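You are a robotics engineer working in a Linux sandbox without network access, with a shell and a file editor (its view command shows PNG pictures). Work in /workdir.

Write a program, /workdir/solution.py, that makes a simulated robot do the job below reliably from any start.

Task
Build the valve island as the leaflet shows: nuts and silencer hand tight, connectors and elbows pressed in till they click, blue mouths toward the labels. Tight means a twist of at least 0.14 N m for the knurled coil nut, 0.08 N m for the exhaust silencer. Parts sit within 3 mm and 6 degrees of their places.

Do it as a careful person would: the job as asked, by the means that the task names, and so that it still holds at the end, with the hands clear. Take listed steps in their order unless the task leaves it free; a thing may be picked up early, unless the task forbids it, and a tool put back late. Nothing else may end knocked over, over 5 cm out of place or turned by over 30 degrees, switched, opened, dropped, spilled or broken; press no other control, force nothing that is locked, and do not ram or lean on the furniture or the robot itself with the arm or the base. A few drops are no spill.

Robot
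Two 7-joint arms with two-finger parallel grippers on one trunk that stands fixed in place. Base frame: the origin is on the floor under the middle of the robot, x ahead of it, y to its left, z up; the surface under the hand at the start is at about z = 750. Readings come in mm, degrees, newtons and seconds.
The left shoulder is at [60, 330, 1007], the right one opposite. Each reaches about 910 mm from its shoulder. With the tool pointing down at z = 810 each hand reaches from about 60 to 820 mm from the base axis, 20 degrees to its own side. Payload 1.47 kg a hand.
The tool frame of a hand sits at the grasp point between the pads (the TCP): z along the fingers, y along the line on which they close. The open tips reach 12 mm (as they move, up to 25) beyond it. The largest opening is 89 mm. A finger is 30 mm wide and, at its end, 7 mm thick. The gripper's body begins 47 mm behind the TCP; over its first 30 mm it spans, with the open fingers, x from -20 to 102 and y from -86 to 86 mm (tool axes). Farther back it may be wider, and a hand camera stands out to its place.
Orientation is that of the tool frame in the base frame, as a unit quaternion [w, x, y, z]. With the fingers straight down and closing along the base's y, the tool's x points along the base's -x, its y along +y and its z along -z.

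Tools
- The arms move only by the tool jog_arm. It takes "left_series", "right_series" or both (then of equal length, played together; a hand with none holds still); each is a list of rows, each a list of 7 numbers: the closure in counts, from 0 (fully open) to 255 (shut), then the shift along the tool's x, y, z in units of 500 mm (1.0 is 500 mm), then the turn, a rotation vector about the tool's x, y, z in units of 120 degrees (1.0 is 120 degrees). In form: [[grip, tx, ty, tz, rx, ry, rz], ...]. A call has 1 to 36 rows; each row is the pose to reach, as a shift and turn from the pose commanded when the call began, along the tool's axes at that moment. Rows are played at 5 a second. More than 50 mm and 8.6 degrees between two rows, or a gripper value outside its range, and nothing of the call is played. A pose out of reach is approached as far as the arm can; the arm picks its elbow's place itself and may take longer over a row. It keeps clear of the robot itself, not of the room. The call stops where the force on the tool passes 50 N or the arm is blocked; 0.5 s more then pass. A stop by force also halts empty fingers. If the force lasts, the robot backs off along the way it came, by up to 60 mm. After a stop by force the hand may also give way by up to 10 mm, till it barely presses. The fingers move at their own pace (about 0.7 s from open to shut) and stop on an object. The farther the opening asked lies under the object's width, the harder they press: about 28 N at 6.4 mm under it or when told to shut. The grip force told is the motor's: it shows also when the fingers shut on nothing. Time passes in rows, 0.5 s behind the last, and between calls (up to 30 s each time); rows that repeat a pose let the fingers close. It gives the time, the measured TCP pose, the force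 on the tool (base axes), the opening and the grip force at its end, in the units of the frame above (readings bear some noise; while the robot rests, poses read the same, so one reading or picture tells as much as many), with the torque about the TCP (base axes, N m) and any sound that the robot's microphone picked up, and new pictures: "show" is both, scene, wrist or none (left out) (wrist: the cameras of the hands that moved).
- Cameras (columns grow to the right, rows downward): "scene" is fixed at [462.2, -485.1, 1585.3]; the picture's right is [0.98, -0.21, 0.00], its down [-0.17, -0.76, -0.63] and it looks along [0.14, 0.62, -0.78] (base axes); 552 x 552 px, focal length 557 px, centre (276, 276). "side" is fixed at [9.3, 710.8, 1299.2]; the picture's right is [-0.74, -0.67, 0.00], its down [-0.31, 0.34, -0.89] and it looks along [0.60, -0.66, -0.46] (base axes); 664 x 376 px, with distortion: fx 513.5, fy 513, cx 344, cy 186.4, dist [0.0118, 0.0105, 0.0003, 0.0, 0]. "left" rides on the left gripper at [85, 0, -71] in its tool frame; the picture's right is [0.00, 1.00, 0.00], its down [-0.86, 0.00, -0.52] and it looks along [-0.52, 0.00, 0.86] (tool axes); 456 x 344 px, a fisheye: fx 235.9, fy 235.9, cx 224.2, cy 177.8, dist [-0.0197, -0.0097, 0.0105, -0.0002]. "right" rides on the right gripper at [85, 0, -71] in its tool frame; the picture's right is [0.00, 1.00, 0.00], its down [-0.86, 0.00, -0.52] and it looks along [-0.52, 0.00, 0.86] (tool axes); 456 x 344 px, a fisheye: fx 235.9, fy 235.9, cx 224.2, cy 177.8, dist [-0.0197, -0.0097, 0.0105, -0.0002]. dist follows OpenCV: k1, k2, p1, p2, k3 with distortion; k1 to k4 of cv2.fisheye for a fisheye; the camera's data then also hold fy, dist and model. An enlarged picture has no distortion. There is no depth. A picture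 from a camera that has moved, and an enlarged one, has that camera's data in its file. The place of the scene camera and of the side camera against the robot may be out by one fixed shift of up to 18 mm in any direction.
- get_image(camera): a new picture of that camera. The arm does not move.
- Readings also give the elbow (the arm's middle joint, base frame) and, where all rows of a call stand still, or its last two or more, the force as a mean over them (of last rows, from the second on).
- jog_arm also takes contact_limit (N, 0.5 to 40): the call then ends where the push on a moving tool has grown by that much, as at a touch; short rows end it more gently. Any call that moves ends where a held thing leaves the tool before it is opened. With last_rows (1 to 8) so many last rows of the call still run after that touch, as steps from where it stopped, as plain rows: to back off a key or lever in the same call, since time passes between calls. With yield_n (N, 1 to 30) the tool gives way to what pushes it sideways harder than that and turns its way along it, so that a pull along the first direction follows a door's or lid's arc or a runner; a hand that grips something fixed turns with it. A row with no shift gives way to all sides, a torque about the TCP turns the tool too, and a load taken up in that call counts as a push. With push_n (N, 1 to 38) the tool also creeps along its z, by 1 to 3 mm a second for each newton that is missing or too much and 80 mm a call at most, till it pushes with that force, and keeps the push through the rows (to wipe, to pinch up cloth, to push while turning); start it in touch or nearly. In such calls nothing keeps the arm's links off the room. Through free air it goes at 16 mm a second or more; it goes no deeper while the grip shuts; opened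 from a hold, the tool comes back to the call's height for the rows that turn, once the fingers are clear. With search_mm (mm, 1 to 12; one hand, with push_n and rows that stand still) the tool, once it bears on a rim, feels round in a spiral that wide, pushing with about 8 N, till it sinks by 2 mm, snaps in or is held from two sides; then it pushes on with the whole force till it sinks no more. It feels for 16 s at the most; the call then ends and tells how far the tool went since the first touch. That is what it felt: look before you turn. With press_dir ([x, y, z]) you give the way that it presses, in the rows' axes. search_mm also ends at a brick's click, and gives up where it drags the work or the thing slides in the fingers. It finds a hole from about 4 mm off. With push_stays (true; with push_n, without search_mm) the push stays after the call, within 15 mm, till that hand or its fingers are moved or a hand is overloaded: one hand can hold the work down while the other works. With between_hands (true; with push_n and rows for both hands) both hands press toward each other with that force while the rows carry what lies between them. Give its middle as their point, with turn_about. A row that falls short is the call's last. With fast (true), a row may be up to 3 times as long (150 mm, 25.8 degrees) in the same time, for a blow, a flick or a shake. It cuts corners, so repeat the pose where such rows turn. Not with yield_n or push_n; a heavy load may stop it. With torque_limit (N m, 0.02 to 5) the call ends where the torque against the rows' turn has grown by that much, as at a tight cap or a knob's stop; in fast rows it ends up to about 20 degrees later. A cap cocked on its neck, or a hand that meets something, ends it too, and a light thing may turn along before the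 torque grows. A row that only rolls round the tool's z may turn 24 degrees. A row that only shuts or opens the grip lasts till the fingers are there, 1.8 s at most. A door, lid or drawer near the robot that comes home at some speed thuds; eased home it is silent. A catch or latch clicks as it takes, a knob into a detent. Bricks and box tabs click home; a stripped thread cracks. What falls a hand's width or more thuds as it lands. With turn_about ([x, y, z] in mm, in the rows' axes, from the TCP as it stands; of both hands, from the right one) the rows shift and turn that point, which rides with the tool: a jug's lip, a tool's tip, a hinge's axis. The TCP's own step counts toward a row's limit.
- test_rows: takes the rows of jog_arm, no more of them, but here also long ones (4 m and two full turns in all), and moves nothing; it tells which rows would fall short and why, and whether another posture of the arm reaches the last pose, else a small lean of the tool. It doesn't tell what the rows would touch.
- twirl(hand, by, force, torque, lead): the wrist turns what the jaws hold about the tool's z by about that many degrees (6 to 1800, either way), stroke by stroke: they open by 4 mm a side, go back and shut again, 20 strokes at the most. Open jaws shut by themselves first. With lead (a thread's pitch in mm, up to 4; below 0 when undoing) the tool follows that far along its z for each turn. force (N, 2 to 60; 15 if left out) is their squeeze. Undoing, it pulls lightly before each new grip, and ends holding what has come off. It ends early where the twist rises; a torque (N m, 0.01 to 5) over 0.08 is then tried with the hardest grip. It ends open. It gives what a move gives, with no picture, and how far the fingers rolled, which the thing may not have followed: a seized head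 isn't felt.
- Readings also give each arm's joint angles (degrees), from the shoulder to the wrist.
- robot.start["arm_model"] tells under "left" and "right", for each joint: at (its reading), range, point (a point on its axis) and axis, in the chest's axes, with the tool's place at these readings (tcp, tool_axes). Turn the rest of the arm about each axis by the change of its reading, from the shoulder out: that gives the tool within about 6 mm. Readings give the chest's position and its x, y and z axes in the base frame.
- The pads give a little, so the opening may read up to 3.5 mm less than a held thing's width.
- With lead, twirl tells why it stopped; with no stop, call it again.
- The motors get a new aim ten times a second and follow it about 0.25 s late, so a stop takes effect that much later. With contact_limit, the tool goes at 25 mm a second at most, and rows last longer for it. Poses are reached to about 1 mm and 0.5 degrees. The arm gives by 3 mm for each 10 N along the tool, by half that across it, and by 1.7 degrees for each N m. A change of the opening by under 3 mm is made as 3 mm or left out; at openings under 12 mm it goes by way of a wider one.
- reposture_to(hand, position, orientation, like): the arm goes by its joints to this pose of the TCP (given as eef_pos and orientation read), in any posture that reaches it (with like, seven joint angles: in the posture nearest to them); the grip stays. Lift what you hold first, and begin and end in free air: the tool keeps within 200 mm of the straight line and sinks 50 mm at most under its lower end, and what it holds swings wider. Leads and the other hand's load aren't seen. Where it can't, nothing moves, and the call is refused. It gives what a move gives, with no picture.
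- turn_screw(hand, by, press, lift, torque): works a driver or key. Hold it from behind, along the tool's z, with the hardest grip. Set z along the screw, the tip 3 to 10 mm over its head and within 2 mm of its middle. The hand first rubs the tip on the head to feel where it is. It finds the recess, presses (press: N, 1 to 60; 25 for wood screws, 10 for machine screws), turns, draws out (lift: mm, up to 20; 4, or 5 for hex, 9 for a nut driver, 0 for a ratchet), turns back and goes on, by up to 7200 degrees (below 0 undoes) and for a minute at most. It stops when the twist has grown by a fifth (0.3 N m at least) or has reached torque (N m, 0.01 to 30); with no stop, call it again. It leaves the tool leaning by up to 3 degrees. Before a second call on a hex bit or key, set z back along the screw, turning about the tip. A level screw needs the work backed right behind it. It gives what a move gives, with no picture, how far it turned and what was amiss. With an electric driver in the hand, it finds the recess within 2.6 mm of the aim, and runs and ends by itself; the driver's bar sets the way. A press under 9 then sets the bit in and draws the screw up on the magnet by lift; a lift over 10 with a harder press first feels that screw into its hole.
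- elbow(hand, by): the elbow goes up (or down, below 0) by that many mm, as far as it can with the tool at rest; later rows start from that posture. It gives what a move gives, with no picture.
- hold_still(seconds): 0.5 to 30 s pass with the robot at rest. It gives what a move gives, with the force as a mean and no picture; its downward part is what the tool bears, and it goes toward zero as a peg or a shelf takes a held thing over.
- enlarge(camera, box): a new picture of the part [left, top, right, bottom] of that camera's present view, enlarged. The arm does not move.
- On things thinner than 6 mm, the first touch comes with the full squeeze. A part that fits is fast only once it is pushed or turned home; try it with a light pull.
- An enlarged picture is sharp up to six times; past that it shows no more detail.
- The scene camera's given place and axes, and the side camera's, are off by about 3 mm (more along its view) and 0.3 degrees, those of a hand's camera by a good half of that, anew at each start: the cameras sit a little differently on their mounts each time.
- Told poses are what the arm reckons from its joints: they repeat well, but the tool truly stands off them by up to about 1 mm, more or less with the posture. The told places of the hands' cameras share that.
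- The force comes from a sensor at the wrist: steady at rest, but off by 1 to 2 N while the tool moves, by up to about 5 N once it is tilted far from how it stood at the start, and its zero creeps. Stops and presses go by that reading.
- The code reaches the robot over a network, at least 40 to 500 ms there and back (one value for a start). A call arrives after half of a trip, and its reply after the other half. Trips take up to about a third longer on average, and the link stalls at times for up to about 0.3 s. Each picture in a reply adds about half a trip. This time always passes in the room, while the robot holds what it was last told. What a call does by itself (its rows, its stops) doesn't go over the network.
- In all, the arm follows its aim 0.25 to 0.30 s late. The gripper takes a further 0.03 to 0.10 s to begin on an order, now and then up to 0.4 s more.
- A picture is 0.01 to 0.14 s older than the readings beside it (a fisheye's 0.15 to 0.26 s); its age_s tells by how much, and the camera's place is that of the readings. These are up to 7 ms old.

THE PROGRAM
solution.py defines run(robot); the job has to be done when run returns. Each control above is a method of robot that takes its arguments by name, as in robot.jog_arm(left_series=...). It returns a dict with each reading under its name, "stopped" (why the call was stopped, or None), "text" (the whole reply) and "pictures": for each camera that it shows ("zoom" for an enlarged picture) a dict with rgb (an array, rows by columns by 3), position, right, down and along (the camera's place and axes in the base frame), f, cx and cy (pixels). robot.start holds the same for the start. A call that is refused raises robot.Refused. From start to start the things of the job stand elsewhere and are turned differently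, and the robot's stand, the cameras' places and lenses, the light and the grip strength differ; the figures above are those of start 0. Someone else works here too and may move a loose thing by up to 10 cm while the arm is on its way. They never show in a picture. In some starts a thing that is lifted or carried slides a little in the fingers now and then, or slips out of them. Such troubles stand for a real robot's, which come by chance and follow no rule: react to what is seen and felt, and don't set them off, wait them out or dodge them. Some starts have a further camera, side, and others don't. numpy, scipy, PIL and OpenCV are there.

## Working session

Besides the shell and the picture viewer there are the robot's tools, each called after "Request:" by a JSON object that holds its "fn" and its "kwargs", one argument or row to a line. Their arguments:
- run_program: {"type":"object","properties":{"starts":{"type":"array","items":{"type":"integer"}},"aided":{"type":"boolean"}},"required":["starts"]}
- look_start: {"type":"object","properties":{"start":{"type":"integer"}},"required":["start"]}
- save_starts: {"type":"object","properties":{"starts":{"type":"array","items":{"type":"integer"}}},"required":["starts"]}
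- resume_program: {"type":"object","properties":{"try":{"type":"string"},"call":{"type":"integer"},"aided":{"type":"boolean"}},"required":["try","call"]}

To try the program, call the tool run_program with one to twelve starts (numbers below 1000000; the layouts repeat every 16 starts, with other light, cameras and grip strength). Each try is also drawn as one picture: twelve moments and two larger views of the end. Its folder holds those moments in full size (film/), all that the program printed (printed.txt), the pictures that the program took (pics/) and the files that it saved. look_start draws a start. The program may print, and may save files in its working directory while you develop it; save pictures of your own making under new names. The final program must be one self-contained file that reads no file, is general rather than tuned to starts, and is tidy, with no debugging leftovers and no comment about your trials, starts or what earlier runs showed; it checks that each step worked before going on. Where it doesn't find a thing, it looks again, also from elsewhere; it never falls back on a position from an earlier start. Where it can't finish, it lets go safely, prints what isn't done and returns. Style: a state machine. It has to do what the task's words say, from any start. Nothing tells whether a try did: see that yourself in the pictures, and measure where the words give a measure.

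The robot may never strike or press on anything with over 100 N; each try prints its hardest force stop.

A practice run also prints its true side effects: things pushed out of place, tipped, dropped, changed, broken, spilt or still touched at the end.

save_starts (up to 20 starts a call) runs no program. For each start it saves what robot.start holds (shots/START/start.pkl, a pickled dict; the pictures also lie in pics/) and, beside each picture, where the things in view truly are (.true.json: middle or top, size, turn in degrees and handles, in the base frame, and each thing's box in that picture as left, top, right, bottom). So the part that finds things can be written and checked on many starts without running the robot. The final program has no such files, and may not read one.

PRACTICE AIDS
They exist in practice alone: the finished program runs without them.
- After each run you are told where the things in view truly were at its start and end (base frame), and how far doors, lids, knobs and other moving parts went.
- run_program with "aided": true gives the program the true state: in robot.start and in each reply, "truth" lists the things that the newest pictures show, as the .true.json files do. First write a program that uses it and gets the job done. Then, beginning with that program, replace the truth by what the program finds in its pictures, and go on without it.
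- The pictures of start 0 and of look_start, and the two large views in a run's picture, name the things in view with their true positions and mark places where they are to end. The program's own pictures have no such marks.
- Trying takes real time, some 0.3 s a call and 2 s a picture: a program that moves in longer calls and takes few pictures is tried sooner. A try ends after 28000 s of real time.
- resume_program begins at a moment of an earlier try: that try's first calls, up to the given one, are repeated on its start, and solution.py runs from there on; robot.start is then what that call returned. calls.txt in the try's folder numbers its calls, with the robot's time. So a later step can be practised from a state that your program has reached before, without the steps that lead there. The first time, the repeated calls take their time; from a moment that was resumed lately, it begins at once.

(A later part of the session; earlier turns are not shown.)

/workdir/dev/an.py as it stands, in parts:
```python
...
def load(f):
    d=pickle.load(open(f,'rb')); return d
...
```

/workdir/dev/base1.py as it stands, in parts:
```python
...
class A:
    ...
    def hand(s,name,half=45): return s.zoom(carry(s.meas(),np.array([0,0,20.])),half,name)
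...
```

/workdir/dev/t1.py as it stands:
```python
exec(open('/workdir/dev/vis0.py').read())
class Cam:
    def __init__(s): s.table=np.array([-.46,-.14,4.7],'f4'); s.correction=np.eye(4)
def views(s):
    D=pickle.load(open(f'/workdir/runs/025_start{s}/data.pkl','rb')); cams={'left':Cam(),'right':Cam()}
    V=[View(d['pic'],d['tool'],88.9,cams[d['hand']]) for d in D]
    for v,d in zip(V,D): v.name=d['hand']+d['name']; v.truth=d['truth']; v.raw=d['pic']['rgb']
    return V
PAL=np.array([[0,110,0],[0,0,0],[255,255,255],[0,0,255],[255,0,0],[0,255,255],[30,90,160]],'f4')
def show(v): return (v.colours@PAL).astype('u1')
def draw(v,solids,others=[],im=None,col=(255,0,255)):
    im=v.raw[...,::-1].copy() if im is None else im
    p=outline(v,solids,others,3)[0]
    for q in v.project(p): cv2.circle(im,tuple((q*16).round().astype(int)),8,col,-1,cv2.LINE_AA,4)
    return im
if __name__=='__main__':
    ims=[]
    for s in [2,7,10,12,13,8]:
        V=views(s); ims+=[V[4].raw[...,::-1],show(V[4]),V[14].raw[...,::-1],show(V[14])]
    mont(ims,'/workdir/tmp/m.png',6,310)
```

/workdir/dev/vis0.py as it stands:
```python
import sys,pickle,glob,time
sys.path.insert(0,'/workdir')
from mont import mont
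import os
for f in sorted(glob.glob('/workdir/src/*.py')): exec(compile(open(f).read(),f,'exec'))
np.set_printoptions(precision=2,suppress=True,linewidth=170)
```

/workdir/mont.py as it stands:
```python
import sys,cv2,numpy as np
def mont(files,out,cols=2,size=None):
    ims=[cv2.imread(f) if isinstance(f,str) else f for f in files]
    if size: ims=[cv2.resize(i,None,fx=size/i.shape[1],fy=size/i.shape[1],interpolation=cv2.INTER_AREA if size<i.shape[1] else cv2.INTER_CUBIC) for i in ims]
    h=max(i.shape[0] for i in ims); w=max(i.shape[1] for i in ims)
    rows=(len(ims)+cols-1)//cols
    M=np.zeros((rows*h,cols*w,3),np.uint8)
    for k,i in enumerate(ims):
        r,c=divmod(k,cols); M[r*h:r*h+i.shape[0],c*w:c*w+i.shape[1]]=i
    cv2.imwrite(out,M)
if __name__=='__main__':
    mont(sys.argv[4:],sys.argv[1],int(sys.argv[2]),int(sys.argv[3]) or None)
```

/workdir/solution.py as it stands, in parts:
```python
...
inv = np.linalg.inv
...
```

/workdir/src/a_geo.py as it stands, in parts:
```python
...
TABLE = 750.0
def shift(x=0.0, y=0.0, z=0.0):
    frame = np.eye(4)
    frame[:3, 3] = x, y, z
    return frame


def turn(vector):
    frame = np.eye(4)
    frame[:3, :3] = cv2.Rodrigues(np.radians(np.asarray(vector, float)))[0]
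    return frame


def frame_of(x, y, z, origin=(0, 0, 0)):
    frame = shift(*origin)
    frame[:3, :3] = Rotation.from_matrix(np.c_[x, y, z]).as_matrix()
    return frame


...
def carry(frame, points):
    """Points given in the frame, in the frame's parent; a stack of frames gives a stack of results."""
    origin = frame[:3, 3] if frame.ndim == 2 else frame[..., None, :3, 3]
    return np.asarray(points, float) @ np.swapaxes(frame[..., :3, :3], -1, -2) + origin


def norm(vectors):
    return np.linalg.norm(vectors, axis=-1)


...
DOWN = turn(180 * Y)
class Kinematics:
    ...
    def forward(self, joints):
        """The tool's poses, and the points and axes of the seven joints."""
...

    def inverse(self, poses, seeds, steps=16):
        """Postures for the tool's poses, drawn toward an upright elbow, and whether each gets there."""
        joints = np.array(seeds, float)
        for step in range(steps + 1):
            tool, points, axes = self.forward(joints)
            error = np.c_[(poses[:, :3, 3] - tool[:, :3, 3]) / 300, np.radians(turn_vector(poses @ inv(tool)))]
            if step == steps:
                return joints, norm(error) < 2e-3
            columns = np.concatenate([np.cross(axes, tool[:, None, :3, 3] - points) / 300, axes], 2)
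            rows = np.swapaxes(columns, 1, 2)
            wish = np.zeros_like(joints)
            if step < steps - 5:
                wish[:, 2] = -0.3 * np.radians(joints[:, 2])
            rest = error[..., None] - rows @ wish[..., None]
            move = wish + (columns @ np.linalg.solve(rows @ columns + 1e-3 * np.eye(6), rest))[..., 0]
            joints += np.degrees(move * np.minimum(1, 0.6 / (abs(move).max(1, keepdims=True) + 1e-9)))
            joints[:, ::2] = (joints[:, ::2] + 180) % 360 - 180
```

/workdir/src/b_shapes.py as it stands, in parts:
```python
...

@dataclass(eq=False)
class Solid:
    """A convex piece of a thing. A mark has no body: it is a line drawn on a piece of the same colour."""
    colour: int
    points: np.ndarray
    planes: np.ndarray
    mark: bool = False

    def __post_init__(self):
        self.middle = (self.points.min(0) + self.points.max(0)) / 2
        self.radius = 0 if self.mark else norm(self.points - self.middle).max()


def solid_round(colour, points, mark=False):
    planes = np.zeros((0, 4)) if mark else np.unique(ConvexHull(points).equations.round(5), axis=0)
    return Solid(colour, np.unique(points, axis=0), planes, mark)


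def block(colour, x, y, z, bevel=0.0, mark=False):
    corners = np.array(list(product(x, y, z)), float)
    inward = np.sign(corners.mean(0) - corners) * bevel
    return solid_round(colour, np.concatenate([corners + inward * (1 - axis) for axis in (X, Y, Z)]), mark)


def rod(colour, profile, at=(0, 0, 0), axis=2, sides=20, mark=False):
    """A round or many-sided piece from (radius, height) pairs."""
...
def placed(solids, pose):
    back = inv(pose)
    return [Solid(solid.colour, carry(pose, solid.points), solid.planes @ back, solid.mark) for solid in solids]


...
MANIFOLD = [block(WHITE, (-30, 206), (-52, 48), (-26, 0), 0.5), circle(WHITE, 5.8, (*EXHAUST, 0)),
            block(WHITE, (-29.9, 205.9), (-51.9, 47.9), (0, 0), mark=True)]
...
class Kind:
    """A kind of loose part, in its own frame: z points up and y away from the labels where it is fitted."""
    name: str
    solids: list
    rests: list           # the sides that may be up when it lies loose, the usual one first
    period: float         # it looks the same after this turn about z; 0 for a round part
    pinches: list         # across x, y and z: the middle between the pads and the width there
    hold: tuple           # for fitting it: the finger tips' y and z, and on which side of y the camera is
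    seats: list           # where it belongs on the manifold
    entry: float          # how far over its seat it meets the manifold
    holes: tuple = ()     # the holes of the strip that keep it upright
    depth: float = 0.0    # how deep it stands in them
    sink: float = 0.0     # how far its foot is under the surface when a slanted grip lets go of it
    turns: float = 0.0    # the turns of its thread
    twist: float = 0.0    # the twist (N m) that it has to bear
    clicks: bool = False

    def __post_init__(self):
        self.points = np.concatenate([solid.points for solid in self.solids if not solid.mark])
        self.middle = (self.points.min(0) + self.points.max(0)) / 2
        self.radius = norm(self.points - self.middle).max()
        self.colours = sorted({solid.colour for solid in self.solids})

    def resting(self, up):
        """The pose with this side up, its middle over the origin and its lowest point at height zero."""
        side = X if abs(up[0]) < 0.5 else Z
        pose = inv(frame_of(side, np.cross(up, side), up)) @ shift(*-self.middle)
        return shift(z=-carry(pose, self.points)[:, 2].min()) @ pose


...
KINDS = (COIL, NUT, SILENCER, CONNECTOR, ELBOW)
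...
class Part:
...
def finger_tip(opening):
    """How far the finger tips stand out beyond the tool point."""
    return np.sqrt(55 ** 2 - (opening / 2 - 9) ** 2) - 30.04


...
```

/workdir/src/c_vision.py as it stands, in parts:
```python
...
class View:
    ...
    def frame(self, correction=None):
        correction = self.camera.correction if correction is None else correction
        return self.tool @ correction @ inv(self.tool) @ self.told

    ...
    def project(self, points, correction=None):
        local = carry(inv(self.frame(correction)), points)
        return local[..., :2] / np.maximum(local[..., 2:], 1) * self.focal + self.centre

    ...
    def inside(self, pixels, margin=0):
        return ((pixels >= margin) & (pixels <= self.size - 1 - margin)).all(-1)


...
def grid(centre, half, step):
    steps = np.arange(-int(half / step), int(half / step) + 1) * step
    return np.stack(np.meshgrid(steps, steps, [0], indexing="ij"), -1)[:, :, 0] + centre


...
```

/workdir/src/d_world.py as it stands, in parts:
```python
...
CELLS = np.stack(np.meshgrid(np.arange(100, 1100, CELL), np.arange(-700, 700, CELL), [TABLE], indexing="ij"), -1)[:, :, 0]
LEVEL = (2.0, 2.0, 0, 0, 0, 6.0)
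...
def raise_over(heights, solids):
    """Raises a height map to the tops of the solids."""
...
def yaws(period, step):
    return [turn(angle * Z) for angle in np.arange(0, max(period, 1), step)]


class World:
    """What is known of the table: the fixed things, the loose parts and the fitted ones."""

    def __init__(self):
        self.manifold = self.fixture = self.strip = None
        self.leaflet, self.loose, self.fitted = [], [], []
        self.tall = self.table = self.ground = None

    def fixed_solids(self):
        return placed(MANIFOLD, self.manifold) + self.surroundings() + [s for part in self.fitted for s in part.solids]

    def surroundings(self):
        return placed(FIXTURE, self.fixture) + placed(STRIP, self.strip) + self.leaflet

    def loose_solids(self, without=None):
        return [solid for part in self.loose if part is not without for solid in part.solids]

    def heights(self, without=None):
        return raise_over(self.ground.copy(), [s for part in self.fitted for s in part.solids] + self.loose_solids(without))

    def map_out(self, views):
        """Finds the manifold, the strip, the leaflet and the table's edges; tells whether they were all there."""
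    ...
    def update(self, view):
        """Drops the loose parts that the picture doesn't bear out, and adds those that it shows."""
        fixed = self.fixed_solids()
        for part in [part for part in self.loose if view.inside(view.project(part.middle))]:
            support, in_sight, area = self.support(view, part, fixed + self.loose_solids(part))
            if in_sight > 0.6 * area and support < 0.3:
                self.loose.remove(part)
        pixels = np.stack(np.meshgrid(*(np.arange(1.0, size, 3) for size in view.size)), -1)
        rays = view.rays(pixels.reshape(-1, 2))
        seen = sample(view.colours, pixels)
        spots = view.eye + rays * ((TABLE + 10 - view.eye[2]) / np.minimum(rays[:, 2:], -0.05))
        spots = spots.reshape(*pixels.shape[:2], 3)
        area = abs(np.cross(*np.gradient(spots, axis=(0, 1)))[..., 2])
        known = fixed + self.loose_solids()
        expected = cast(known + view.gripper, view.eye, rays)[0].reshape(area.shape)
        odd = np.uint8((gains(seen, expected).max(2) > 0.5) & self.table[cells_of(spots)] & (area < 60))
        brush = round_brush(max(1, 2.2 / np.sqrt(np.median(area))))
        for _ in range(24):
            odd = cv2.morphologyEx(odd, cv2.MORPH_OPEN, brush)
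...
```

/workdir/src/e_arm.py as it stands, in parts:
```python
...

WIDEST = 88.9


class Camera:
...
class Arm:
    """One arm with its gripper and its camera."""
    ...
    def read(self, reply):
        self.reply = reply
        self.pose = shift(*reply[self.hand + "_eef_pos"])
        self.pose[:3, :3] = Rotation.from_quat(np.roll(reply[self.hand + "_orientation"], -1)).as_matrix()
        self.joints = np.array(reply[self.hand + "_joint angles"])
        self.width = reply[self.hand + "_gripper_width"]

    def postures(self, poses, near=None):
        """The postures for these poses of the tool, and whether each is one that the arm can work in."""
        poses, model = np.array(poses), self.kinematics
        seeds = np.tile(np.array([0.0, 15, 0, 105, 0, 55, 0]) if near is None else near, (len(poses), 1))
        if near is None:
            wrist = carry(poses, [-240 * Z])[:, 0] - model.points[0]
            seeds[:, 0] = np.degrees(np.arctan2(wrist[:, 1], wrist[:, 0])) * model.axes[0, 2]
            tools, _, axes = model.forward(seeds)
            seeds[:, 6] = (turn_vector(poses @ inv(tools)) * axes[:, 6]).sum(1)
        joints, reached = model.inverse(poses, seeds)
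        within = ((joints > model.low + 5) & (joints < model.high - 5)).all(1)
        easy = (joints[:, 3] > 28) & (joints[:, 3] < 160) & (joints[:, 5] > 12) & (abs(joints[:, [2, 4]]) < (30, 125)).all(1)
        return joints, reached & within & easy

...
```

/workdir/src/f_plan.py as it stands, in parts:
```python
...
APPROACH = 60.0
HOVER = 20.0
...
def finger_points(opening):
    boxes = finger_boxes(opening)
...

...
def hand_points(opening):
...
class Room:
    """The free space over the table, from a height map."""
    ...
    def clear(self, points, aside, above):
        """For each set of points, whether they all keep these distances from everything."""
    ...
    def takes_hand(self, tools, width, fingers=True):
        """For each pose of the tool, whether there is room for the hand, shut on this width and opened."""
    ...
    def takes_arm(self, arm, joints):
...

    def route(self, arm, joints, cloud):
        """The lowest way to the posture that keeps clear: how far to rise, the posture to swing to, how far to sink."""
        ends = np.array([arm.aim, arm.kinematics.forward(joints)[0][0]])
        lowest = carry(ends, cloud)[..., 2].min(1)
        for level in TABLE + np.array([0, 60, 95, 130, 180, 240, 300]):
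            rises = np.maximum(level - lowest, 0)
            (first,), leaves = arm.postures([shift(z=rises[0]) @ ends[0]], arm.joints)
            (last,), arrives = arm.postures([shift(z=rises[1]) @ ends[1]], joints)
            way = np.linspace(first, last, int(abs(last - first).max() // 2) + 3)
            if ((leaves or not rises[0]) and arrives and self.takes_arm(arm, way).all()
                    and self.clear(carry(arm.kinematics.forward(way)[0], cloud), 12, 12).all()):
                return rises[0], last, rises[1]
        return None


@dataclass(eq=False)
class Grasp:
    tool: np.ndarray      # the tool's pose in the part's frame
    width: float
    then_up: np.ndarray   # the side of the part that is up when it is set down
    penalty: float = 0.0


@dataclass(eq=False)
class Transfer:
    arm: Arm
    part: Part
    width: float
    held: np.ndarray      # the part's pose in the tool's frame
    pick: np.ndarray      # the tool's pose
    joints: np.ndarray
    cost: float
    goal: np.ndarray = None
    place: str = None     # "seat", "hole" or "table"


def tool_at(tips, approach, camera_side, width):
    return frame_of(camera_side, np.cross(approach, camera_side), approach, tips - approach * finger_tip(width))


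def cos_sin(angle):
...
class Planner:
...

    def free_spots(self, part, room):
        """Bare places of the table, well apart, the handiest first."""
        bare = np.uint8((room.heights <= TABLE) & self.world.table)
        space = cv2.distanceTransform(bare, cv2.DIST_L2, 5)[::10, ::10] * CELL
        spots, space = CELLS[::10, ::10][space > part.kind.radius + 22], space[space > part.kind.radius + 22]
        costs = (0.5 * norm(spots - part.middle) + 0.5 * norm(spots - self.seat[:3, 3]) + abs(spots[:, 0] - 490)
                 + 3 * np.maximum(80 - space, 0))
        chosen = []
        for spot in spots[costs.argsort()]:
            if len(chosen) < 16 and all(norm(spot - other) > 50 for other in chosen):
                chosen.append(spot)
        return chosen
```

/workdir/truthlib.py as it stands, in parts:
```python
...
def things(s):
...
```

```bash
cd /workdir && python3 - <<'E'
import re
def sub(f,a,b,n=1):
    s=open(f).read(); assert s.count(a)>=1,(f,a); open(f,'w').write(s.replace(a,b) if n==0 else s.replace(a,b,n))
# kinematics: drift toward an upright elbow only on request
sub('src/a_geo.py','''    def inverse(self, poses, seeds, steps=16):
        """Postures for the tool's poses, drawn toward an upright elbow, and whether each gets there."""''','''    def inverse(self, poses, seeds, upright, steps=16):
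        """Postures for the tool's poses, on request with an upright elbow, and whether each gets there."""''')
sub('src/a_geo.py','if step < steps - 5:','if upright and step < steps - 5:')
# shapes
sub('src/b_shapes.py',"hold: tuple           # for fitting it: the finger tips' y and z, and on which side of y the camera is","hold: tuple           # for fitting it: the finger tips' y and z, and the side of y that the camera sees it best from")
# world
sub('src/d_world.py','''class World:
    """What is known of the table: the fixed things, the loose parts and the fitted ones."""

    def __init__(self):
        self.manifold = self.fixture = self.strip = None
        self.leaflet, self.loose, self.fitted = [], [], []
        self.tall = self.table = self.ground = None

    def fixed_solids(self):
        return placed(MANIFOLD, self.manifold) + self.surroundings() + [s for part in self.fitted for s in part.solids]
''','''@dataclass(eq=False)
class Slot:
    """A part's place on the manifold."""
    kind: Kind
    seat: np.ndarray
    filled: bool = False


class World:
    """What is known of the table: the fixed things, the loose parts and the fitted ones."""

    def __init__(self):
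        self.manifold = self.fixture = self.strip = self.table = None
        self.leaflet, self.loose = [], []
        self.slots = [Slot(kind, shift(*seat)) for kind in KINDS for seat in kind.seats]
        self.ground = np.full(CELLS.shape[:2], TABLE + 200, np.float32)

    def island(self, without=None):
        """The manifold with what is fitted to it, in its own frame."""
        return MANIFOLD + [solid for slot in self.slots if slot.filled and slot is not without
                           for solid in placed(slot.kind.solids, slot.seat)]

    def fixed_solids(self, without=None):
        return placed(self.island(without), self.manifold) + self.surroundings()
''')
sub('src/d_world.py','''        return raise_over(self.ground.copy(), [s for part in self.fitted for s in part.solids] + self.loose_solids(without))
''','''        fitted = self.island()[len(MANIFOLD):]
        return raise_over(self.ground.copy(), (fitted and placed(fitted, self.manifold)) + self.loose_solids(without))
''')
sub('src/d_world.py','''            if in_sight > 0.6 * area and support < 0.3:
                self.loose.remove(part)
''','''            if in_sight > 0.6 * area and support < 0.3:
                self.loose.remove(part)
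            elif in_sight > 0.8 * area:
                part.pose = fit(part.kind.solids, part.pose, [view], fixed + self.loose_solids(part), LEVEL,
                                shift(*part.middle))[0]
''')
sub('src/d_world.py','''"""Drops the loose parts that the picture doesn't bear out, and adds those that it shows."""''','''"""Corrects or drops the loose parts that should be in the picture, and adds those that it shows besides."""''')
# arm
sub('src/e_arm.py','joints, reached = model.inverse(poses, seeds)','joints, reached = model.inverse(poses, seeds, upright=near is None)')
sub('src/e_arm.py','''        within = ((joints > model.low + 5) & (joints < model.high - 5)).all(1)
        easy = (joints[:, 3] > 28) & (joints[:, 3] < 160) & (joints[:, 5] > 12) & (abs(joints[:, [2, 4]]) < (30, 125)).all(1)
''','''        within = ((joints > model.low + 3) & (joints < model.high - 3)).all(1)
        easy = (joints[:, 3] > 24) & (joints[:, 3] < 160) & (joints[:, 5] > 12) & (abs(joints[:, [2, 4]]) < (30, 125)).all(1)
''')
E
python3 - <<'E'
exec(open('/workdir/dev/vis0.py').read())
class R:
    def __init__(s,st): s.start=st
a=Arm(R(pickle.load(open('/workdir/shots/0/start.pkl','rb'))),'left')
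for z in (780,840,900,950):
    out=[]
    for r in (660,690,705,720,730,740,750):
        j,ok=a.postures([shift(60+r,330,z)@turn(180*Z)@DOWN]); out.append((r,int(j[0,3]),bool(ok[0])))
    print(z,out)
print(a.screw_sense)
E
```

```text
780 [(660, 74, True), (690, 60, True), (705, 51, True), (720, 36, True), (730, 17, False), (740, 46, False), (750, 41, False)]
840 [(660, 72, True), (690, 57, True), (705, 47, True), (720, 25, True), (730, 18, False), (740, 14, False), (750, 36, False)]
900 [(660, 67, True), (690, 51, True), (705, 36, True), (720, 18, False), (730, 16, False), (740, 36, False), (750, 36, False)]
950 [(660, 60, True), (690, 39, True), (705, 12, False), (720, 40, False), (730, 36, False), (740, 36, False), (750, 36, False)]
-1.0
```

```bash
cd /workdir && python3 - <<'E'
s=open('src/f_plan.py').read()
head=s[:s.index('    def route(self')]
new='''    def route(self, arm, joints, cloud):
        """The lowest way to the posture that keeps clear: how far to rise, the posture to swing to, how far to sink."""
        levels = TABLE + np.array([0, 60, 80, 100, 130, 180, 240, 300])
        ends = []
        for pose, near in ((arm.aim, arm.joints), (arm.kinematics.forward(joints)[0][0], joints)):
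            rises = np.unique(np.maximum(levels - carry(pose, cloud)[:, 2].min(), 0))
            poses = np.array([shift(z=rise) @ pose for rise in rises])
            postures, reached = arm.postures(poses, near, easy=False)
            ends.append(list(compress(zip(rises, postures), reached & self.clear(carry(poses, cloud), 12, 12))))
        for (rise, first), (sink, last) in sorted(product(*ends), key=lambda pair: pair[0][0] + pair[1][0]):
            way = np.linspace(first, last, int(abs(last - first).max() // 2) + 3)
            if self.takes_arm(arm, way).all() and self.clear(carry(arm.kinematics.forward(way)[0], cloud), 12, 12).all():
                return rise, last, sink
        return None


@dataclass(eq=False)
class Grasp:
    tool: np.ndarray      # the tool's pose in the part's frame
    width: float
    then_up: np.ndarray   # the side of the part that is up when it is set down
    penalty: float = 0.0


@dataclass(eq=False)
class Transfer:
    """One way of a part in a hand: from where it lies to its seat, to a hole of the strip, or to the table."""
    arm: Arm
    part: Part
    grasp: Grasp
    held: np.ndarray      # the part's pose in the tool's frame
    pick: np.ndarray      # the tool's pose
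    joints: np.ndarray
    cost: float
    place: str = None     # "seat", "hole" or "table"
    goal: np.ndarray = None
    goal_joints: np.ndarray = None

    @property
    def entry(self):
        """How far over its goal the part may first meet something."""
        return {"seat": self.part.kind.entry, "hole": self.part.kind.sink, "table": 0}[self.place]

    def tool_over_goal(self, height):
        return shift(z=height) @ self.goal @ inv(self.held)

    def settled(self):
        """The part as it comes to rest when it is let go at the goal."""
        kind = self.part.kind
        floor = {"hole": STRIP_TOP - kind.depth, "table": TABLE}[self.place]
        return Part(kind, shift(z=floor - carry(self.goal, kind.points)[:, 2].min()) @ self.goal)


def tool_at(tips, approach, camera_side, width):
    return frame_of(camera_side, np.cross(approach, camera_side), approach, tips - approach * finger_tip(width))


def cos_sin(angle):
    return np.cos(np.radians(angle)), np.sin(np.radians(angle))


def fitting_grasps(kind):
    y, z, best = kind.hold
    width = kind.pinches[0][1]
    sides = (best, -best) if kind.period == 360 else (best,)
    return [Grasp(tool_at(np.array([0, y, z]), -Z, side * Y, width), width, Z, 200 * (side != best)) for side in sides]


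def tipping_grasps(kind, up):
    """Slanted grasps whose finger tips just clear the table both before and after a quarter turn of the part."""
    grasps = []
    sides = [Z] if not up[2] else [side for side in kind.rests if not side[2]]
    for then_up, (lean, camera, penalty) in product(sides, ((30, 1, 0), (60, -1, 60))):
        across, (cos, sin) = np.cross(up, then_up), cos_sin(lean)
        middle, width = kind.pinches[abs(across).argmax()]
        tips = (up * ((kind.points @ up).min() + 16 * sin) + across * (across @ middle)
                + then_up * ((kind.points @ then_up).min() + kind.sink * then_up[2] + 16 * cos))
        grasps.append(Grasp(tool_at(tips, -cos * up - sin * then_up, camera * (cos * then_up - sin * up), width),
                            width, then_up, penalty))
    return grasps


def shifting_grasps(kind, up):
    """Grasps from above, across either level axis, that leave the part as it lies."""
    grasps = []
    floor, top = (kind.points @ up).min(), (kind.points @ up).max()
    for across, (middle, width) in zip((X, Y, Z), kind.pinches):
        along = np.cross(up, across)
        for lean, aside, higher, camera in product((0, -14, 14, -26, 26), (0, -5, 5, -10, 10), (0, 3, 6), (1, -1)):
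            cos, sin = cos_sin(lean)
            approach = -cos * up - sin * along
            depth = up @ middle - max(floor + 1.8 + 13 * abs(sin), top - 22) - higher
            if along.any() and depth > 2 - 8 * abs(sin):
                tips = middle + approach * depth / cos + along * aside
                grasps.append(Grasp(tool_at(tips, approach, camera * (cos * along - sin * up), width), width, up,
                                    3 * abs(lean) + 10 * abs(aside) + 15 * higher + 2 * width))
    return grasps


def strain(joints):
    """A cost for postures near the ends of the arm's range."""
    return 4 * (np.maximum(55 - joints[:, 3], 0) + np.maximum(joints[:, 3] - 145, 0) + np.maximum(30 - joints[:, 5], 0)
                + np.maximum(abs(joints[:, 6]) - 155, 0))


class Planner:
    """Finds the next transfer that brings a part nearer to the seat."""

    def __init__(self, world, arms, busy, seat):
        self.world, self.arms, self.busy, self.seat = world, arms, busy, seat

    def plan(self, parts, ways):
        for way in ways:
            for part in sorted(parts, key=lambda part: (-part.up[2], norm(part.middle - self.busy.pose[:3, 3]))):
                transfer = way(part, Room(self.world.heights(part)))
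                if transfer:
                    return transfer
        return None

    def advance(self, part, room):
        """Fits an upright part, or turns one that isn't by a quarter."""
        if part.up[2] > 0:
            return self.to_seat(self.picks(part, fitting_grasps(part.kind), room), room)
        return self.to_rest(self.picks(part, tipping_grasps(part.kind, part.up), room), room)

    def shift_aside(self, part, room, onward=True):
        """Lays a part where there is room to go on with it."""
        return self.to_rest(self.picks(part, shifting_grasps(part.kind, part.up), room), room, onward)

    def clear_away(self, part, room):
        return self.shift_aside(part, room, onward=False)

    @staticmethod
    def workable(arm, tools, room):
        """The postures for these poses of the tool, and whether the arm can come down to each from above."""
        joints, good = arm.postures(tools)
        if good.any():
            good[good] = arm.postures(shift(z=APPROACH) @ tools[good], joints[good])[1] & room.takes_arm(arm, joints[good])
        return joints, good

    def picks(self, part, grasps, room):
        """The best few ways to take the part with these grasps."""
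        spins = [np.eye(4)]
        if part.up[2]:
            spins = [turn(angle * Z) for angle in np.arange(0, 360, part.kind.period or 20)]
        options = []
        for width in {grasp.width for grasp in grasps}:
            same = [(part.pose @ spin @ grasp.tool, grasp) for spin in spins for grasp in grasps if grasp.width == width]
            options += compress(same, room.takes_hand(np.array([tool for tool, _ in same]), width))
        options = sorted(options, key=lambda option: option[1].penalty)[:150]
        picks = []
        for arm in self.arms if options else ():
            joints, good = self.workable(arm, np.array([tool for tool, _ in options]), room)
            costs = 0.5 * abs(joints - arm.joints).max(1) + strain(joints) + 60 * (arm is not self.busy)
            picks += sorted((Transfer(arm, part, grasp, inv(grasp.tool), tool, posture, cost + grasp.penalty)
                             for (tool, grasp), posture, cost in compress(zip(options, joints, costs), good)),
                            key=lambda pick: pick.cost)[:3]
        return picks

    def endings(self, pick, goals, place, room):
        """The transfers to those of the goals that the arm can reach."""
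        tools = np.array(goals) @ inv(pick.held)
        free = room.takes_hand(tools, pick.grasp.width, fingers=place != "seat")
        if not free.any():
            return []
        joints, good = self.workable(pick.arm, tools[free], room)
        costs = pick.cost + 0.5 * abs(joints - pick.joints).max(1) + strain(joints)
        if place == "seat" and pick.part.kind.turns:
            costs += 3 * abs(joints[:, 6] * pick.arm.screw_sense + 135)
        return [replace(pick, place=place, goal=goal, goal_joints=posture, cost=cost)
                for goal, posture, cost in compress(zip(compress(goals, free), joints, costs), good)]

    def to_seat(self, picks, room):
        transfers = []
        for pick in picks:
            goals = [self.seat @ yaw for yaw in yaws(360 if pick.part.kind.turns else 0, 20)]
            transfers += self.endings(pick, goals, "seat", room)
        return min(transfers, key=lambda transfer: transfer.cost, default=None)

    def to_rest(self, picks, room, onward=True):
        """The best transfer to a hole of the strip or a free spot; if asked, one from which the part can go on."""
        if not picks:
            return None
        part = picks[0].part
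        kind, spots = part.kind, self.free_spots(part, room)
        holes = [self.world.strip @ shift(x, 0, -kind.sink) for x in kind.holes
                 if room.clear(grid(carry(self.world.strip, x * X), 8, 2).reshape(-1, 3), 0, -1)]
        for first in range(0, len(spots), 4):
            transfers = []
            for pick in picks:
                if not (kind.holes and pick.grasp.then_up[2] > 0):
                    drop = max(-kind.sink, 0) * (pick.grasp.then_up[2] > part.up[2])
                    goals = [shift(*spot + drop * Z) @ yaw @ kind.resting(pick.grasp.then_up)
                             for spot in spots[first:first + 4] for yaw in yaws(360, 30)]
                    transfers += self.endings(pick, goals, "table", room)
                elif holes and first == 0:
                    transfers += self.endings(pick, [hole @ yaw for hole in holes for yaw in yaws(360, 15)], "hole", room)
            for transfer in sorted(transfers, key=lambda transfer: transfer.cost)[:12]:
                if not onward or self.advance(transfer.settled(), room):
                    return transfer
        return None

'''
tail=s[s.index('    def free_spots'):]
open('src/f_plan.py','w').write(head+new+tail)
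def sub(f,a,b):
    s=open(f).read(); assert s.count(a)==1,(f,a); open(f,'w').write(s.replace(a,b))
sub('src/e_arm.py','''    def postures(self, poses, near=None):
        """The postures for these poses of the tool, and whether each is one that the arm can work in."""
        poses, model = np.array(poses), self.kinematics
        seeds = np.tile(np.array([0.0, 15, 0, 105, 0, 55, 0]) if near is None else near, (len(poses), 1))
''','''    def postures(self, poses, near=None, easy=True):
        """The postures for these poses of the tool, and whether each is one that the arm can take, or work in easily."""
        poses, model = np.array(poses), self.kinematics
        seeds = np.zeros((len(poses), 7)) + ((0, 15, 0, 105, 0, 55, 0) if near is None else near)
''')
sub('src/e_arm.py','''        within = ((joints > model.low + 3) & (joints < model.high - 3)).all(1)
        easy = (joints[:, 3] > 24) & (joints[:, 3] < 160) & (joints[:, 5] > 12) & (abs(joints[:, [2, 4]]) < (30, 125)).all(1)
        return joints, reached & within & easy
''','''        low, high = EASY_RANGE if easy else (model.low, model.high)
        return joints, reached & ((joints >= low) & (joints <= high)).all(1)
''')
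sub('src/e_arm.py','WIDEST = 88.9\n','WIDEST = 88.9\nEASY_RANGE = (-170, -110, -30, 30, -125, 12, -168), (170, 112, 30, 160, 125, 170, 168)\n')
E
cat > dev/t4.py <<'E'
exec(open('/workdir/dev/t1.py').read().split("if __name__")[0])
class R:
    def __init__(s,st): s.start=st
def load_world(s):
    f=f'/workdir/tmp/W{s}.pkl'
    w=World()
    if os.path.exists(f): d=pickle.load(open(f,'rb'))
    else:
        S=[v for v in views(s) if 's' in v.name[-3:]]; w.map_out(S)
        if w.strip[1,0]>0: w.strip=w.strip@shift(168)@turn(180*Z); w.ground=raise_over(w.ground,placed(STRIP,w.strip))
        d=dict(w.__dict__,leaflet=[(x.colour,x.points,x.planes) for x in w.leaflet],slots=None); pickle.dump(d,open(f,'wb'))
    d.pop('slots',None); w.__dict__.update(d); w.leaflet=[Solid(*x) for x in d['leaflet']]
    w.loose=[Part([k for k in KINDS if k.name==n][0],T) for n,T in pickle.load(open(f'/workdir/tmp/w{s}.pkl','rb'))[2]]
    return w
def simulate(s,w,verbose=False):
    r=R(pickle.load(open(f'/workdir/shots/{s}/start.pkl','rb'))); arms=[Arm(r,h) for h in('left','right')]; busy=arms[0]; log=[]; t0=time.time()
    for slot in w.slots:
            kind=slot.kind
            for n in range(6):
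                parts=[p for p in w.loose if p.kind is kind]
                P=Planner(w,arms,busy,w.manifold@slot.seat); t=P.plan(parts,(P.advance,P.shift_aside))
                if not t: log.append(f'FAIL({kind.name} {[(p.middle.round().tolist(),p.up.tolist()) for p in parts]})'); break
                a=busy=t.arm; j=a.postures([shift(z=APPROACH)@t.pick],t.joints)[0][0]; W=t.grasp.width
                r0=Room(w.heights()).route(a,j,np.r_[hand_points(W+8),finger_points(W+8)])
                room=Room(w.heights(t.part)); w.loose.remove(t.part)
                put=t.tool_over_goal(t.entry+HOVER); a.aim=shift(z=20)@t.pick; a.joints=a.postures([a.aim],t.joints)[0][0]
                j,ok=a.postures([put],t.goal_joints); cloud=np.r_[hand_points(W),finger_points(W),carry(t.held,kind.points)]
                rt=room.route(a,j[0],cloud) if ok[0] else None
                log.append(kind.name[:3]+a.hand[0].upper()+t.place[0]+('' if (Part(kind,t.goal).up!=t.part.up).any() or t.place=='seat' else '*')+('' if rt else '!noroute')+('' if r0 else '!noreach')+('~' if t.grasp.penalty==200 else ''))
                if verbose: print(log[-1],t.part.middle.round(),t.goal[:3,3].round(),t.joints.round(),j[0].round(),round(t.cost),rt and (round(rt[0]),round(rt[2])))
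                a.pose=a.aim=put; a.joints=j[0]
                if t.place=='seat': slot.filled=True; break
                w.loose.append(t.settled())
    print(s,'%.0fs'%(time.time()-t0),len(log),' '.join(log))
if __name__=='__main__':
    for s in map(int,sys.argv[1:]): simulate(s,load_world(s),len(sys.argv)==2)
E
export OMP_NUM_THREADS=1; (python3 dev/t4.py 0 2 4 5 7 8 > tmp/a.txt 2>&1 & python3 dev/t4.py 9 10 11 12 13 14 > tmp/b.txt 2>&1; wait); cat tmp/a.txt tmp/b.txt
```

```text
0 125s 25 coiLs coiLs coiLs coiLs~ nutLs nutLs nutLs nutLs silLt* silLh silRs conLt conLs conLt conLs conLt* conLt conLs conRt* conRt conLs FAIL(elbow [([578.0, -126.0, 757.0], [1.0, 0.0, 0.0]), ([599.0, -198.0, 757.0], [1.0, 0.0, 0.0]), ([522.0, -215.0, 757.0], [1.0, 0.0, 0.0]), ([799.0, 127.0, 757.0], [1.0, 0.0, 0.0])]) FAIL(elbow [([578.0, -126.0, 757.0], [1.0, 0.0, 0.0]), ([599.0, -198.0, 757.0], [1.0, 0.0, 0.0]), ([522.0, -215.0, 757.0], [1.0, 0.0, 0.0]), ([799.0, 127.0, 757.0], [1.0, 0.0, 0.0])]) FAIL(elbow [([578.0, -126.0, 757.0], [1.0, 0.0, 0.0]), ([599.0, -198.0, 757.0], [1.0, 0.0, 0.0]), ([522.0, -215.0, 757.0], [1.0, 0.0, 0.0]), ([799.0, 127.0, 757.0], [1.0, 0.0, 0.0])]) FAIL(elbow [([578.0, -126.0, 757.0], [1.0, 0.0, 0.0]), ([599.0, -198.0, 757.0], [1.0, 0.0, 0.0]), ([522.0, -215.0, 757.0], [1.0, 0.0, 0.0]), ([799.0, 127.0, 757.0], [1.0, 0.0, 0.0])])
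2 5s 28 coiLs coiLs coiRs coiLs nutLs nutLs nutLs nutLs FAIL(silencer [([590.0, -86.0, 758.0], [1.0, 0.0, 0.0])]) conRt conLs conLt conLs conRt conRs conRt* conRt conRs elbRh elbLs elbLh elbRs elbRt* elbLh elbLs elbRt* elbLh elbLs
4 7s 32 coiLs coiLs coiLs coiRt* coiLs nutLs nutLs nutRs nutRt* nutRs silLh silRs conLt conLs conLt conLs conLt* conLt conLs conLt* conLt conLs elbLh elbLs elbLh elbRs elbRt* elbRh elbRs elbRt* elbLh elbLs
5 6s 30 coiRs coiLs coiRs coiLs nutLs nutLs nutRs nutLs silLt* silRh silRs conLt conLs conRt conLs conLt conRs conRt* conLt conRs elbRh elbRs~ elbRh elbLs elbLt* elbRh elbRs~ elbRt* elbLh elbLs
7 6s 31 coiLs coiLs coiLs coiLs nutLs nutLs nutLs nutLt* nutLs silLh silRs conRt conRs conRt conRs conRt* conRt conRs conRt* conRt conRs elbRh elbRs elbRh elbRs~ elbRt* elbRh elbRs elbRt*!noroute elbLh elbRs
8 5s 29 coiLs coiLs coiLs coiLs nutLs nutLs nutLs nutLs silRh silRs conRt conRs conRt conRs conRt* conRt conRs conRt* conRt conRs elbLh elbRs elbRh elbRs elbRh elbRs~ elbRt* elbRh elbRs~
9 6s 31 coiLs coiLs~ coiLs coiLt* coiLs nutRs nutLs nutLs nutRt* nutRs silRh silRs conRt conRs conLt conLs conRt conRs conRt conRs elbRh elbRs elbLt* elbRh elbRs elbLt* elbLh elbRs elbRt* elbRh elbRs
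10 6s 31 coiLs coiLs~ coiLs coiRs nutRs nutRs nutLs nutLs silRt* silRh silRs conRt conLs conRt conRs conRt* conLt conRs conRt* conLt conRs elbRh elbRs elbLh elbRs elbRt* elbRh elbRs elbRt* elbRh elbRs
11 8s 35 coiLs coiLs coiLt* coiLs coiLt* coiRs~ nutRs nutLs nutLs nutRt* nutRs silRt* silRh silRs conRt conRs conRt conRs conRt* conLt conRs conRt* conRt conRs elbRh elbRs elbLt* elbRh elbRs elbRt* elbRh elbRs elbLt* elbRh elbRs
12 79s 25 coiLs coiLs coiLs coiLs nutLs nutLs nutLs nutLs silLt* silRh silRs conRt conLs conLt conLs conLt* conLt conLs conLt* conLt conLs FAIL(elbow [([507.0, 246.0, 757.0], [1.0, 0.0, 0.0]), ([502.0, 84.0, 757.0], [1.0, 0.0, 0.0]), ([681.0, -139.0, 757.0], [1.0, 0.0, 0.0]), ([727.0, 10.0, 776.0], [0.0, 0.0, 1.0])]) FAIL(elbow [([507.0, 246.0, 757.0], [1.0, 0.0, 0.0]), ([502.0, 84.0, 757.0], [1.0, 0.0, 0.0]), ([681.0, -139.0, 757.0], [1.0, 0.0, 0.0]), ([727.0, 10.0, 776.0], [0.0, 0.0, 1.0])]) FAIL(elbow [([507.0, 246.0, 757.0], [1.0, 0.0, 0.0]), ([502.0, 84.0, 757.0], [1.0, 0.0, 0.0]), ([681.0, -139.0, 757.0], [1.0, 0.0, 0.0]), ([727.0, 10.0, 776.0], [0.0, 0.0, 1.0])]) FAIL(elbow [([507.0, 246.0, 757.0], [1.0, 0.0, 0.0]), ([502.0, 84.0, 757.0], [1.0, 0.0, 0.0]), ([681.0, -139.0, 757.0], [1.0, 0.0, 0.0]), ([727.0, 10.0, 776.0], [0.0, 0.0, 1.0])])
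13 6s 30 coiLs coiLs coiLs coiLs nutLs nutRs nutRs FAIL(nut []) silRt* silRh silRs conRt conRs conRt conRs conRt conRs conRt* conRt conLs elbRh elbRs~ elbLh elbLs elbLt* elbLh elbRs elbRt* elbRh elbRs
14 6s 30 coiRs coiLs coiLs coiRt* coiLs nutLs nutLs nutLs nutLs silRt* silRh silRs conRt conRs conRt conRs conRt* conRt conLs conLt* conRt conRs elbRh elbRs elbRh elbRs elbRt* elbRh elbRs FAIL(elbow [([586.0, -101.0, 757.0], [1.0, 0.0, 0.0])])
```

```bash
cd /workdir && cat > dev/t6.py <<'E'
exec(open('/workdir/dev/t4.py').read().split("if __name__=='__main__':\n    for s")[0])
ims=[]
for s,P in ((2,(590,-86,758)),(14,(586,-101,757)),(4,None),(7,None),(9,None),(13,None)):
    V=views(s); w=load_world(s)
    from truthlib import things
    if P is None:
        T=[t for t in things(s) if t['tilt']>3] or sorted(things(s),key=lambda t:norm(np.array(t['centre'][:2])-carry(w.manifold,[88,0,0])[:2])*1.0+1000*('nut' not in t['name']))[:1]
        P=T[0]['centre']; print(s,T)
    else: print(s,[t for t in things(s) if norm(np.array(t['centre'])-P)<20])
    c=[v for v in V if v.inside(v.project(np.array(P,float)),30)]
    c.sort(key=lambda v:norm(v.eye-P)*(1+2*norm((v.eye-P)[:2])/norm(v.eye-P)))
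    for v in c[:2]:
        u=v.project(np.array(P,float)); r=55*v.focal/norm(v.eye-P)
        ims.append(cv2.warpAffine(v.raw[...,::-1],np.array([[150/r,0,150-u[0]*150/r],[0,150/r,150-u[1]*150/r]]),(300,300),flags=cv2.INTER_CUBIC))
mont(ims,'tmp/m.png',4)
E
python3 dev/t6.py
```

```text
2 []
14 [{'name': 'air elbow', 'centre': [585.0, -100.0, 759.0], 'size': [14.0, 29.0, 40.0], 'yaw': 15.0, 'tilt': 97, 'foot_top_z': [749.0, 769.0], 'box': [395, 238, 413, 253]}]
4 [{'name': 'coil connector', 'centre': [460.0, -151.0, 761.0], 'size': [22.0, 27.0, 27.0], 'yaw': 81.0, 'tilt': 90, 'foot_top_z': [750.0, 772.0], 'box': [393, 272, 416, 294]}, {'name': 'coil connector', 'centre': [703.0, 28.0, 761.0], 'size': [22.0, 27.0, 27.0], 'yaw': 69.0, 'tilt': 90, 'foot_top_z': [750.0, 772.0], 'box': [461, 198, 478, 213]}, {'name': 'coil connector', 'centre': [408.0, 161.0, 761.0], 'size': [22.0, 27.0, 27.0], 'yaw': 24.0, 'tilt': 90, 'foot_top_z': [750.0, 772.0], 'box': [291, 195, 309, 212]}, {'name': 'coil connector', 'centre': [359.0, 78.0, 761.0], 'size': [22.0, 27.0, 27.0], 'yaw': 134.0, 'tilt': 90, 'foot_top_z': [750.0, 772.0], 'box': [282, 217, 299, 233]}, {'name': 'air elbow', 'centre': [701.0, -187.0, 757.0], 'size': [14.0, 29.0, 40.0], 'yaw': -110.0, 'tilt': 90, 'foot_top_z': [750.0, 764.0], 'box': [538, 254, 565, 270]}, {'name': 'air elbow', 'centre': [616.0, 300.0, 757.0], 'size': [14.0, 29.0, 40.0], 'yaw': -33.0, 'tilt': 90, 'foot_top_z': [750.0, 764.0], 'box': [362, 160, 374, 170]}, {'name': 'air elbow', 'centre': [554.0, -278.0, 757.0], 'size': [14.0, 29.0, 40.0], 'yaw': 109.0, 'tilt': 90, 'foot_top_z': [750.0, 764.0], 'box': [496, 308, 521, 334]}, {'name': 'air elbow', 'centre': [413.0, -92.0, 757.0], 'size': [14.0, 29.0, 40.0], 'yaw': 88.0, 'tilt': 90, 'foot_top_z': [750.0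, 764.0], 'box': [342, 263, 369, 281]}]
7 [{'name': 'coil connector', 'centre': [725.0, -272.0, 761.0], 'size': [22.0, 27.0, 27.0], 'yaw': -129.0, 'tilt': 90, 'foot_top_z': [750.0, 772.0], 'box': [511, 267, 532, 290]}, {'name': 'coil connector', 'centre': [451.0, -289.0, 761.0], 'size': [22.0, 27.0, 27.0], 'yaw': -136.0, 'tilt': 90, 'foot_top_z': [750.0, 772.0], 'box': [337, 301, 363, 327]}, {'name': 'coil connector', 'centre': [684.0, -389.0, 761.0], 'size': [22.0, 27.0, 27.0], 'yaw': 115.0, 'tilt': 90, 'foot_top_z': [750.0, 772.0], 'box': [537, 314, 566, 343]}, {'name': 'coil connector', 'centre': [759.0, -219.0, 761.0], 'size': [22.0, 27.0, 27.0], 'yaw': -80.0, 'tilt': 90, 'foot_top_z': [750.0, 772.0], 'box': [507, 249, 530, 268]}, {'name': 'air elbow', 'centre': [757.0, -130.0, 757.0], 'size': [14.0, 29.0, 40.0], 'yaw': 142.0, 'tilt': 90, 'foot_top_z': [750.0, 764.0], 'box': [478, 233, 496, 248]}, {'name': 'air elbow', 'centre': [541.0, -268.0, 757.0], 'size': [14.0, 29.0, 40.0], 'yaw': -60.0, 'tilt': 90, 'foot_top_z': [750.0, 764.0], 'box': [399, 288, 422, 309]}, {'name': 'air elbow', 'centre': [639.0, 79.0, 759.0], 'size': [14.0, 29.0, 40.0], 'yaw': 8.0, 'tilt': 96, 'foot_top_z': [749.0, 768.0], 'box': [379, 200, 393, 210]}, {'name': 'air elbow', 'centre': [421.0, 55.0, 757.0], 'size': [14.0, 29.0, 40.0], 'yaw': -142.0, 'tilt': 90, 'foot_top_z': [750.0, 764.0], 'box': [269, 218, 293, 230]}]
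9 [{'name': 'coil connector', 'centre': [621.0, -265.0, 761.0], 'size': [22.0, 27.0, 27.0], 'yaw': -23.0, 'tilt': 90, 'foot_top_z': [750.0, 772.0], 'box': [315, 148, 331, 161]}, {'name': 'coil connector', 'centre': [424.0, -4.0, 761.0], 'size': [22.0, 27.0, 27.0], 'yaw': 12.0, 'tilt': 90, 'foot_top_z': [750.0, 772.0], 'box': [373, 218, 389, 237]}, {'name': 'coil connector', 'centre': [478.0, -289.0, 761.0], 'size': [22.0, 27.0, 27.0], 'yaw': 1.0, 'tilt': 90, 'foot_top_z': [750.0, 772.0], 'box': [380, 151, 393, 166]}, {'name': 'coil connector', 'centre': [561.0, -449.0, 761.0], 'size': [22.0, 27.0, 27.0], 'yaw': 97.0, 'tilt': 90, 'foot_top_z': [750.0, 772.0], 'box': [363, 123, 374, 135]}, {'name': 'air elbow', 'centre': [478.0, -153.0, 760.0], 'size': [14.0, 29.0, 40.0], 'yaw': -148.0, 'tilt': 90, 'foot_top_z': [748.0, 771.0], 'box': [362, 178, 380, 193]}, {'name': 'air elbow', 'centre': [359.0, -259.0, 757.0], 'size': [14.0, 29.0, 40.0], 'yaw': 50.0, 'tilt': 90, 'foot_top_z': [750.0, 764.0], 'box': [429, 168, 450, 179]}, {'name': 'air elbow', 'centre': [751.0, -341.0, 757.0], 'size': [14.0, 29.0, 40.0], 'yaw': -139.0, 'tilt': 90, 'foot_top_z': [750.0, 764.0], 'box': [274, 133, 289, 142]}, {'name': 'air elbow', 'centre': [611.0, -342.0, 757.0], 'size': [14.0, 29.0, 40.0], 'yaw': -156.0, 'tilt': 90, 'foot_top_z': [750.0, 764.0], 'box': [329, 139, 342, 149]}]
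13 [{'name': 'coil connector', 'centre': [561.0, -174.0, 761.0], 'size': [22.0, 27.0, 27.0], 'yaw': 63.0, 'tilt': 90, 'foot_top_z': [750.0, 772.0], 'box': [452, 255, 471, 276]}, {'name': 'coil connector', 'centre': [358.0, -88.0, 761.0], 'size': [22.0, 27.0, 27.0], 'yaw': 108.0, 'tilt': 90, 'foot_top_z': [750.0, 772.0], 'box': [311, 245, 332, 267]}, {'name': 'coil connector', 'centre': [624.0, 118.0, 761.0], 'size': [22.0, 27.0, 27.0], 'yaw': 161.0, 'tilt': 90, 'foot_top_z': [750.0, 772.0], 'box': [416, 179, 430, 193]}, {'name': 'coil connector', 'centre': [472.0, -282.0, 761.0], 'size': [22.0, 27.0, 27.0], 'yaw': 158.0, 'tilt': 90, 'foot_top_z': [750.0, 772.0], 'box': [428, 305, 451, 331]}, {'name': 'air elbow', 'centre': [697.0, -52.0, 757.0], 'size': [14.0, 29.0, 40.0], 'yaw': -137.0, 'tilt': 90, 'foot_top_z': [750.0, 764.0], 'box': [484, 215, 510, 228]}, {'name': 'air elbow', 'centre': [359.0, -15.0, 757.0], 'size': [14.0, 29.0, 40.0], 'yaw': -125.0, 'tilt': 90, 'foot_top_z': [750.0, 764.0], 'box': [298, 229, 324, 243]}, {'name': 'air elbow', 'centre': [492.0, -219.0, 757.0], 'size': [14.0, 29.0, 40.0], 'yaw': 102.0, 'tilt': 90, 'foot_top_z': [750.0, 764.0], 'box': [417, 281, 442, 302]}, {'name': 'air elbow', 'centre': [693.0, 102.0, 757.0], 'size': [14.0, 29.0, 40.0], 'yaw': 63.0, 'tilt': 90, 'foot_top_z': [750.0, 764.0], 'box': [446, 181, 466, 192]}]
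```

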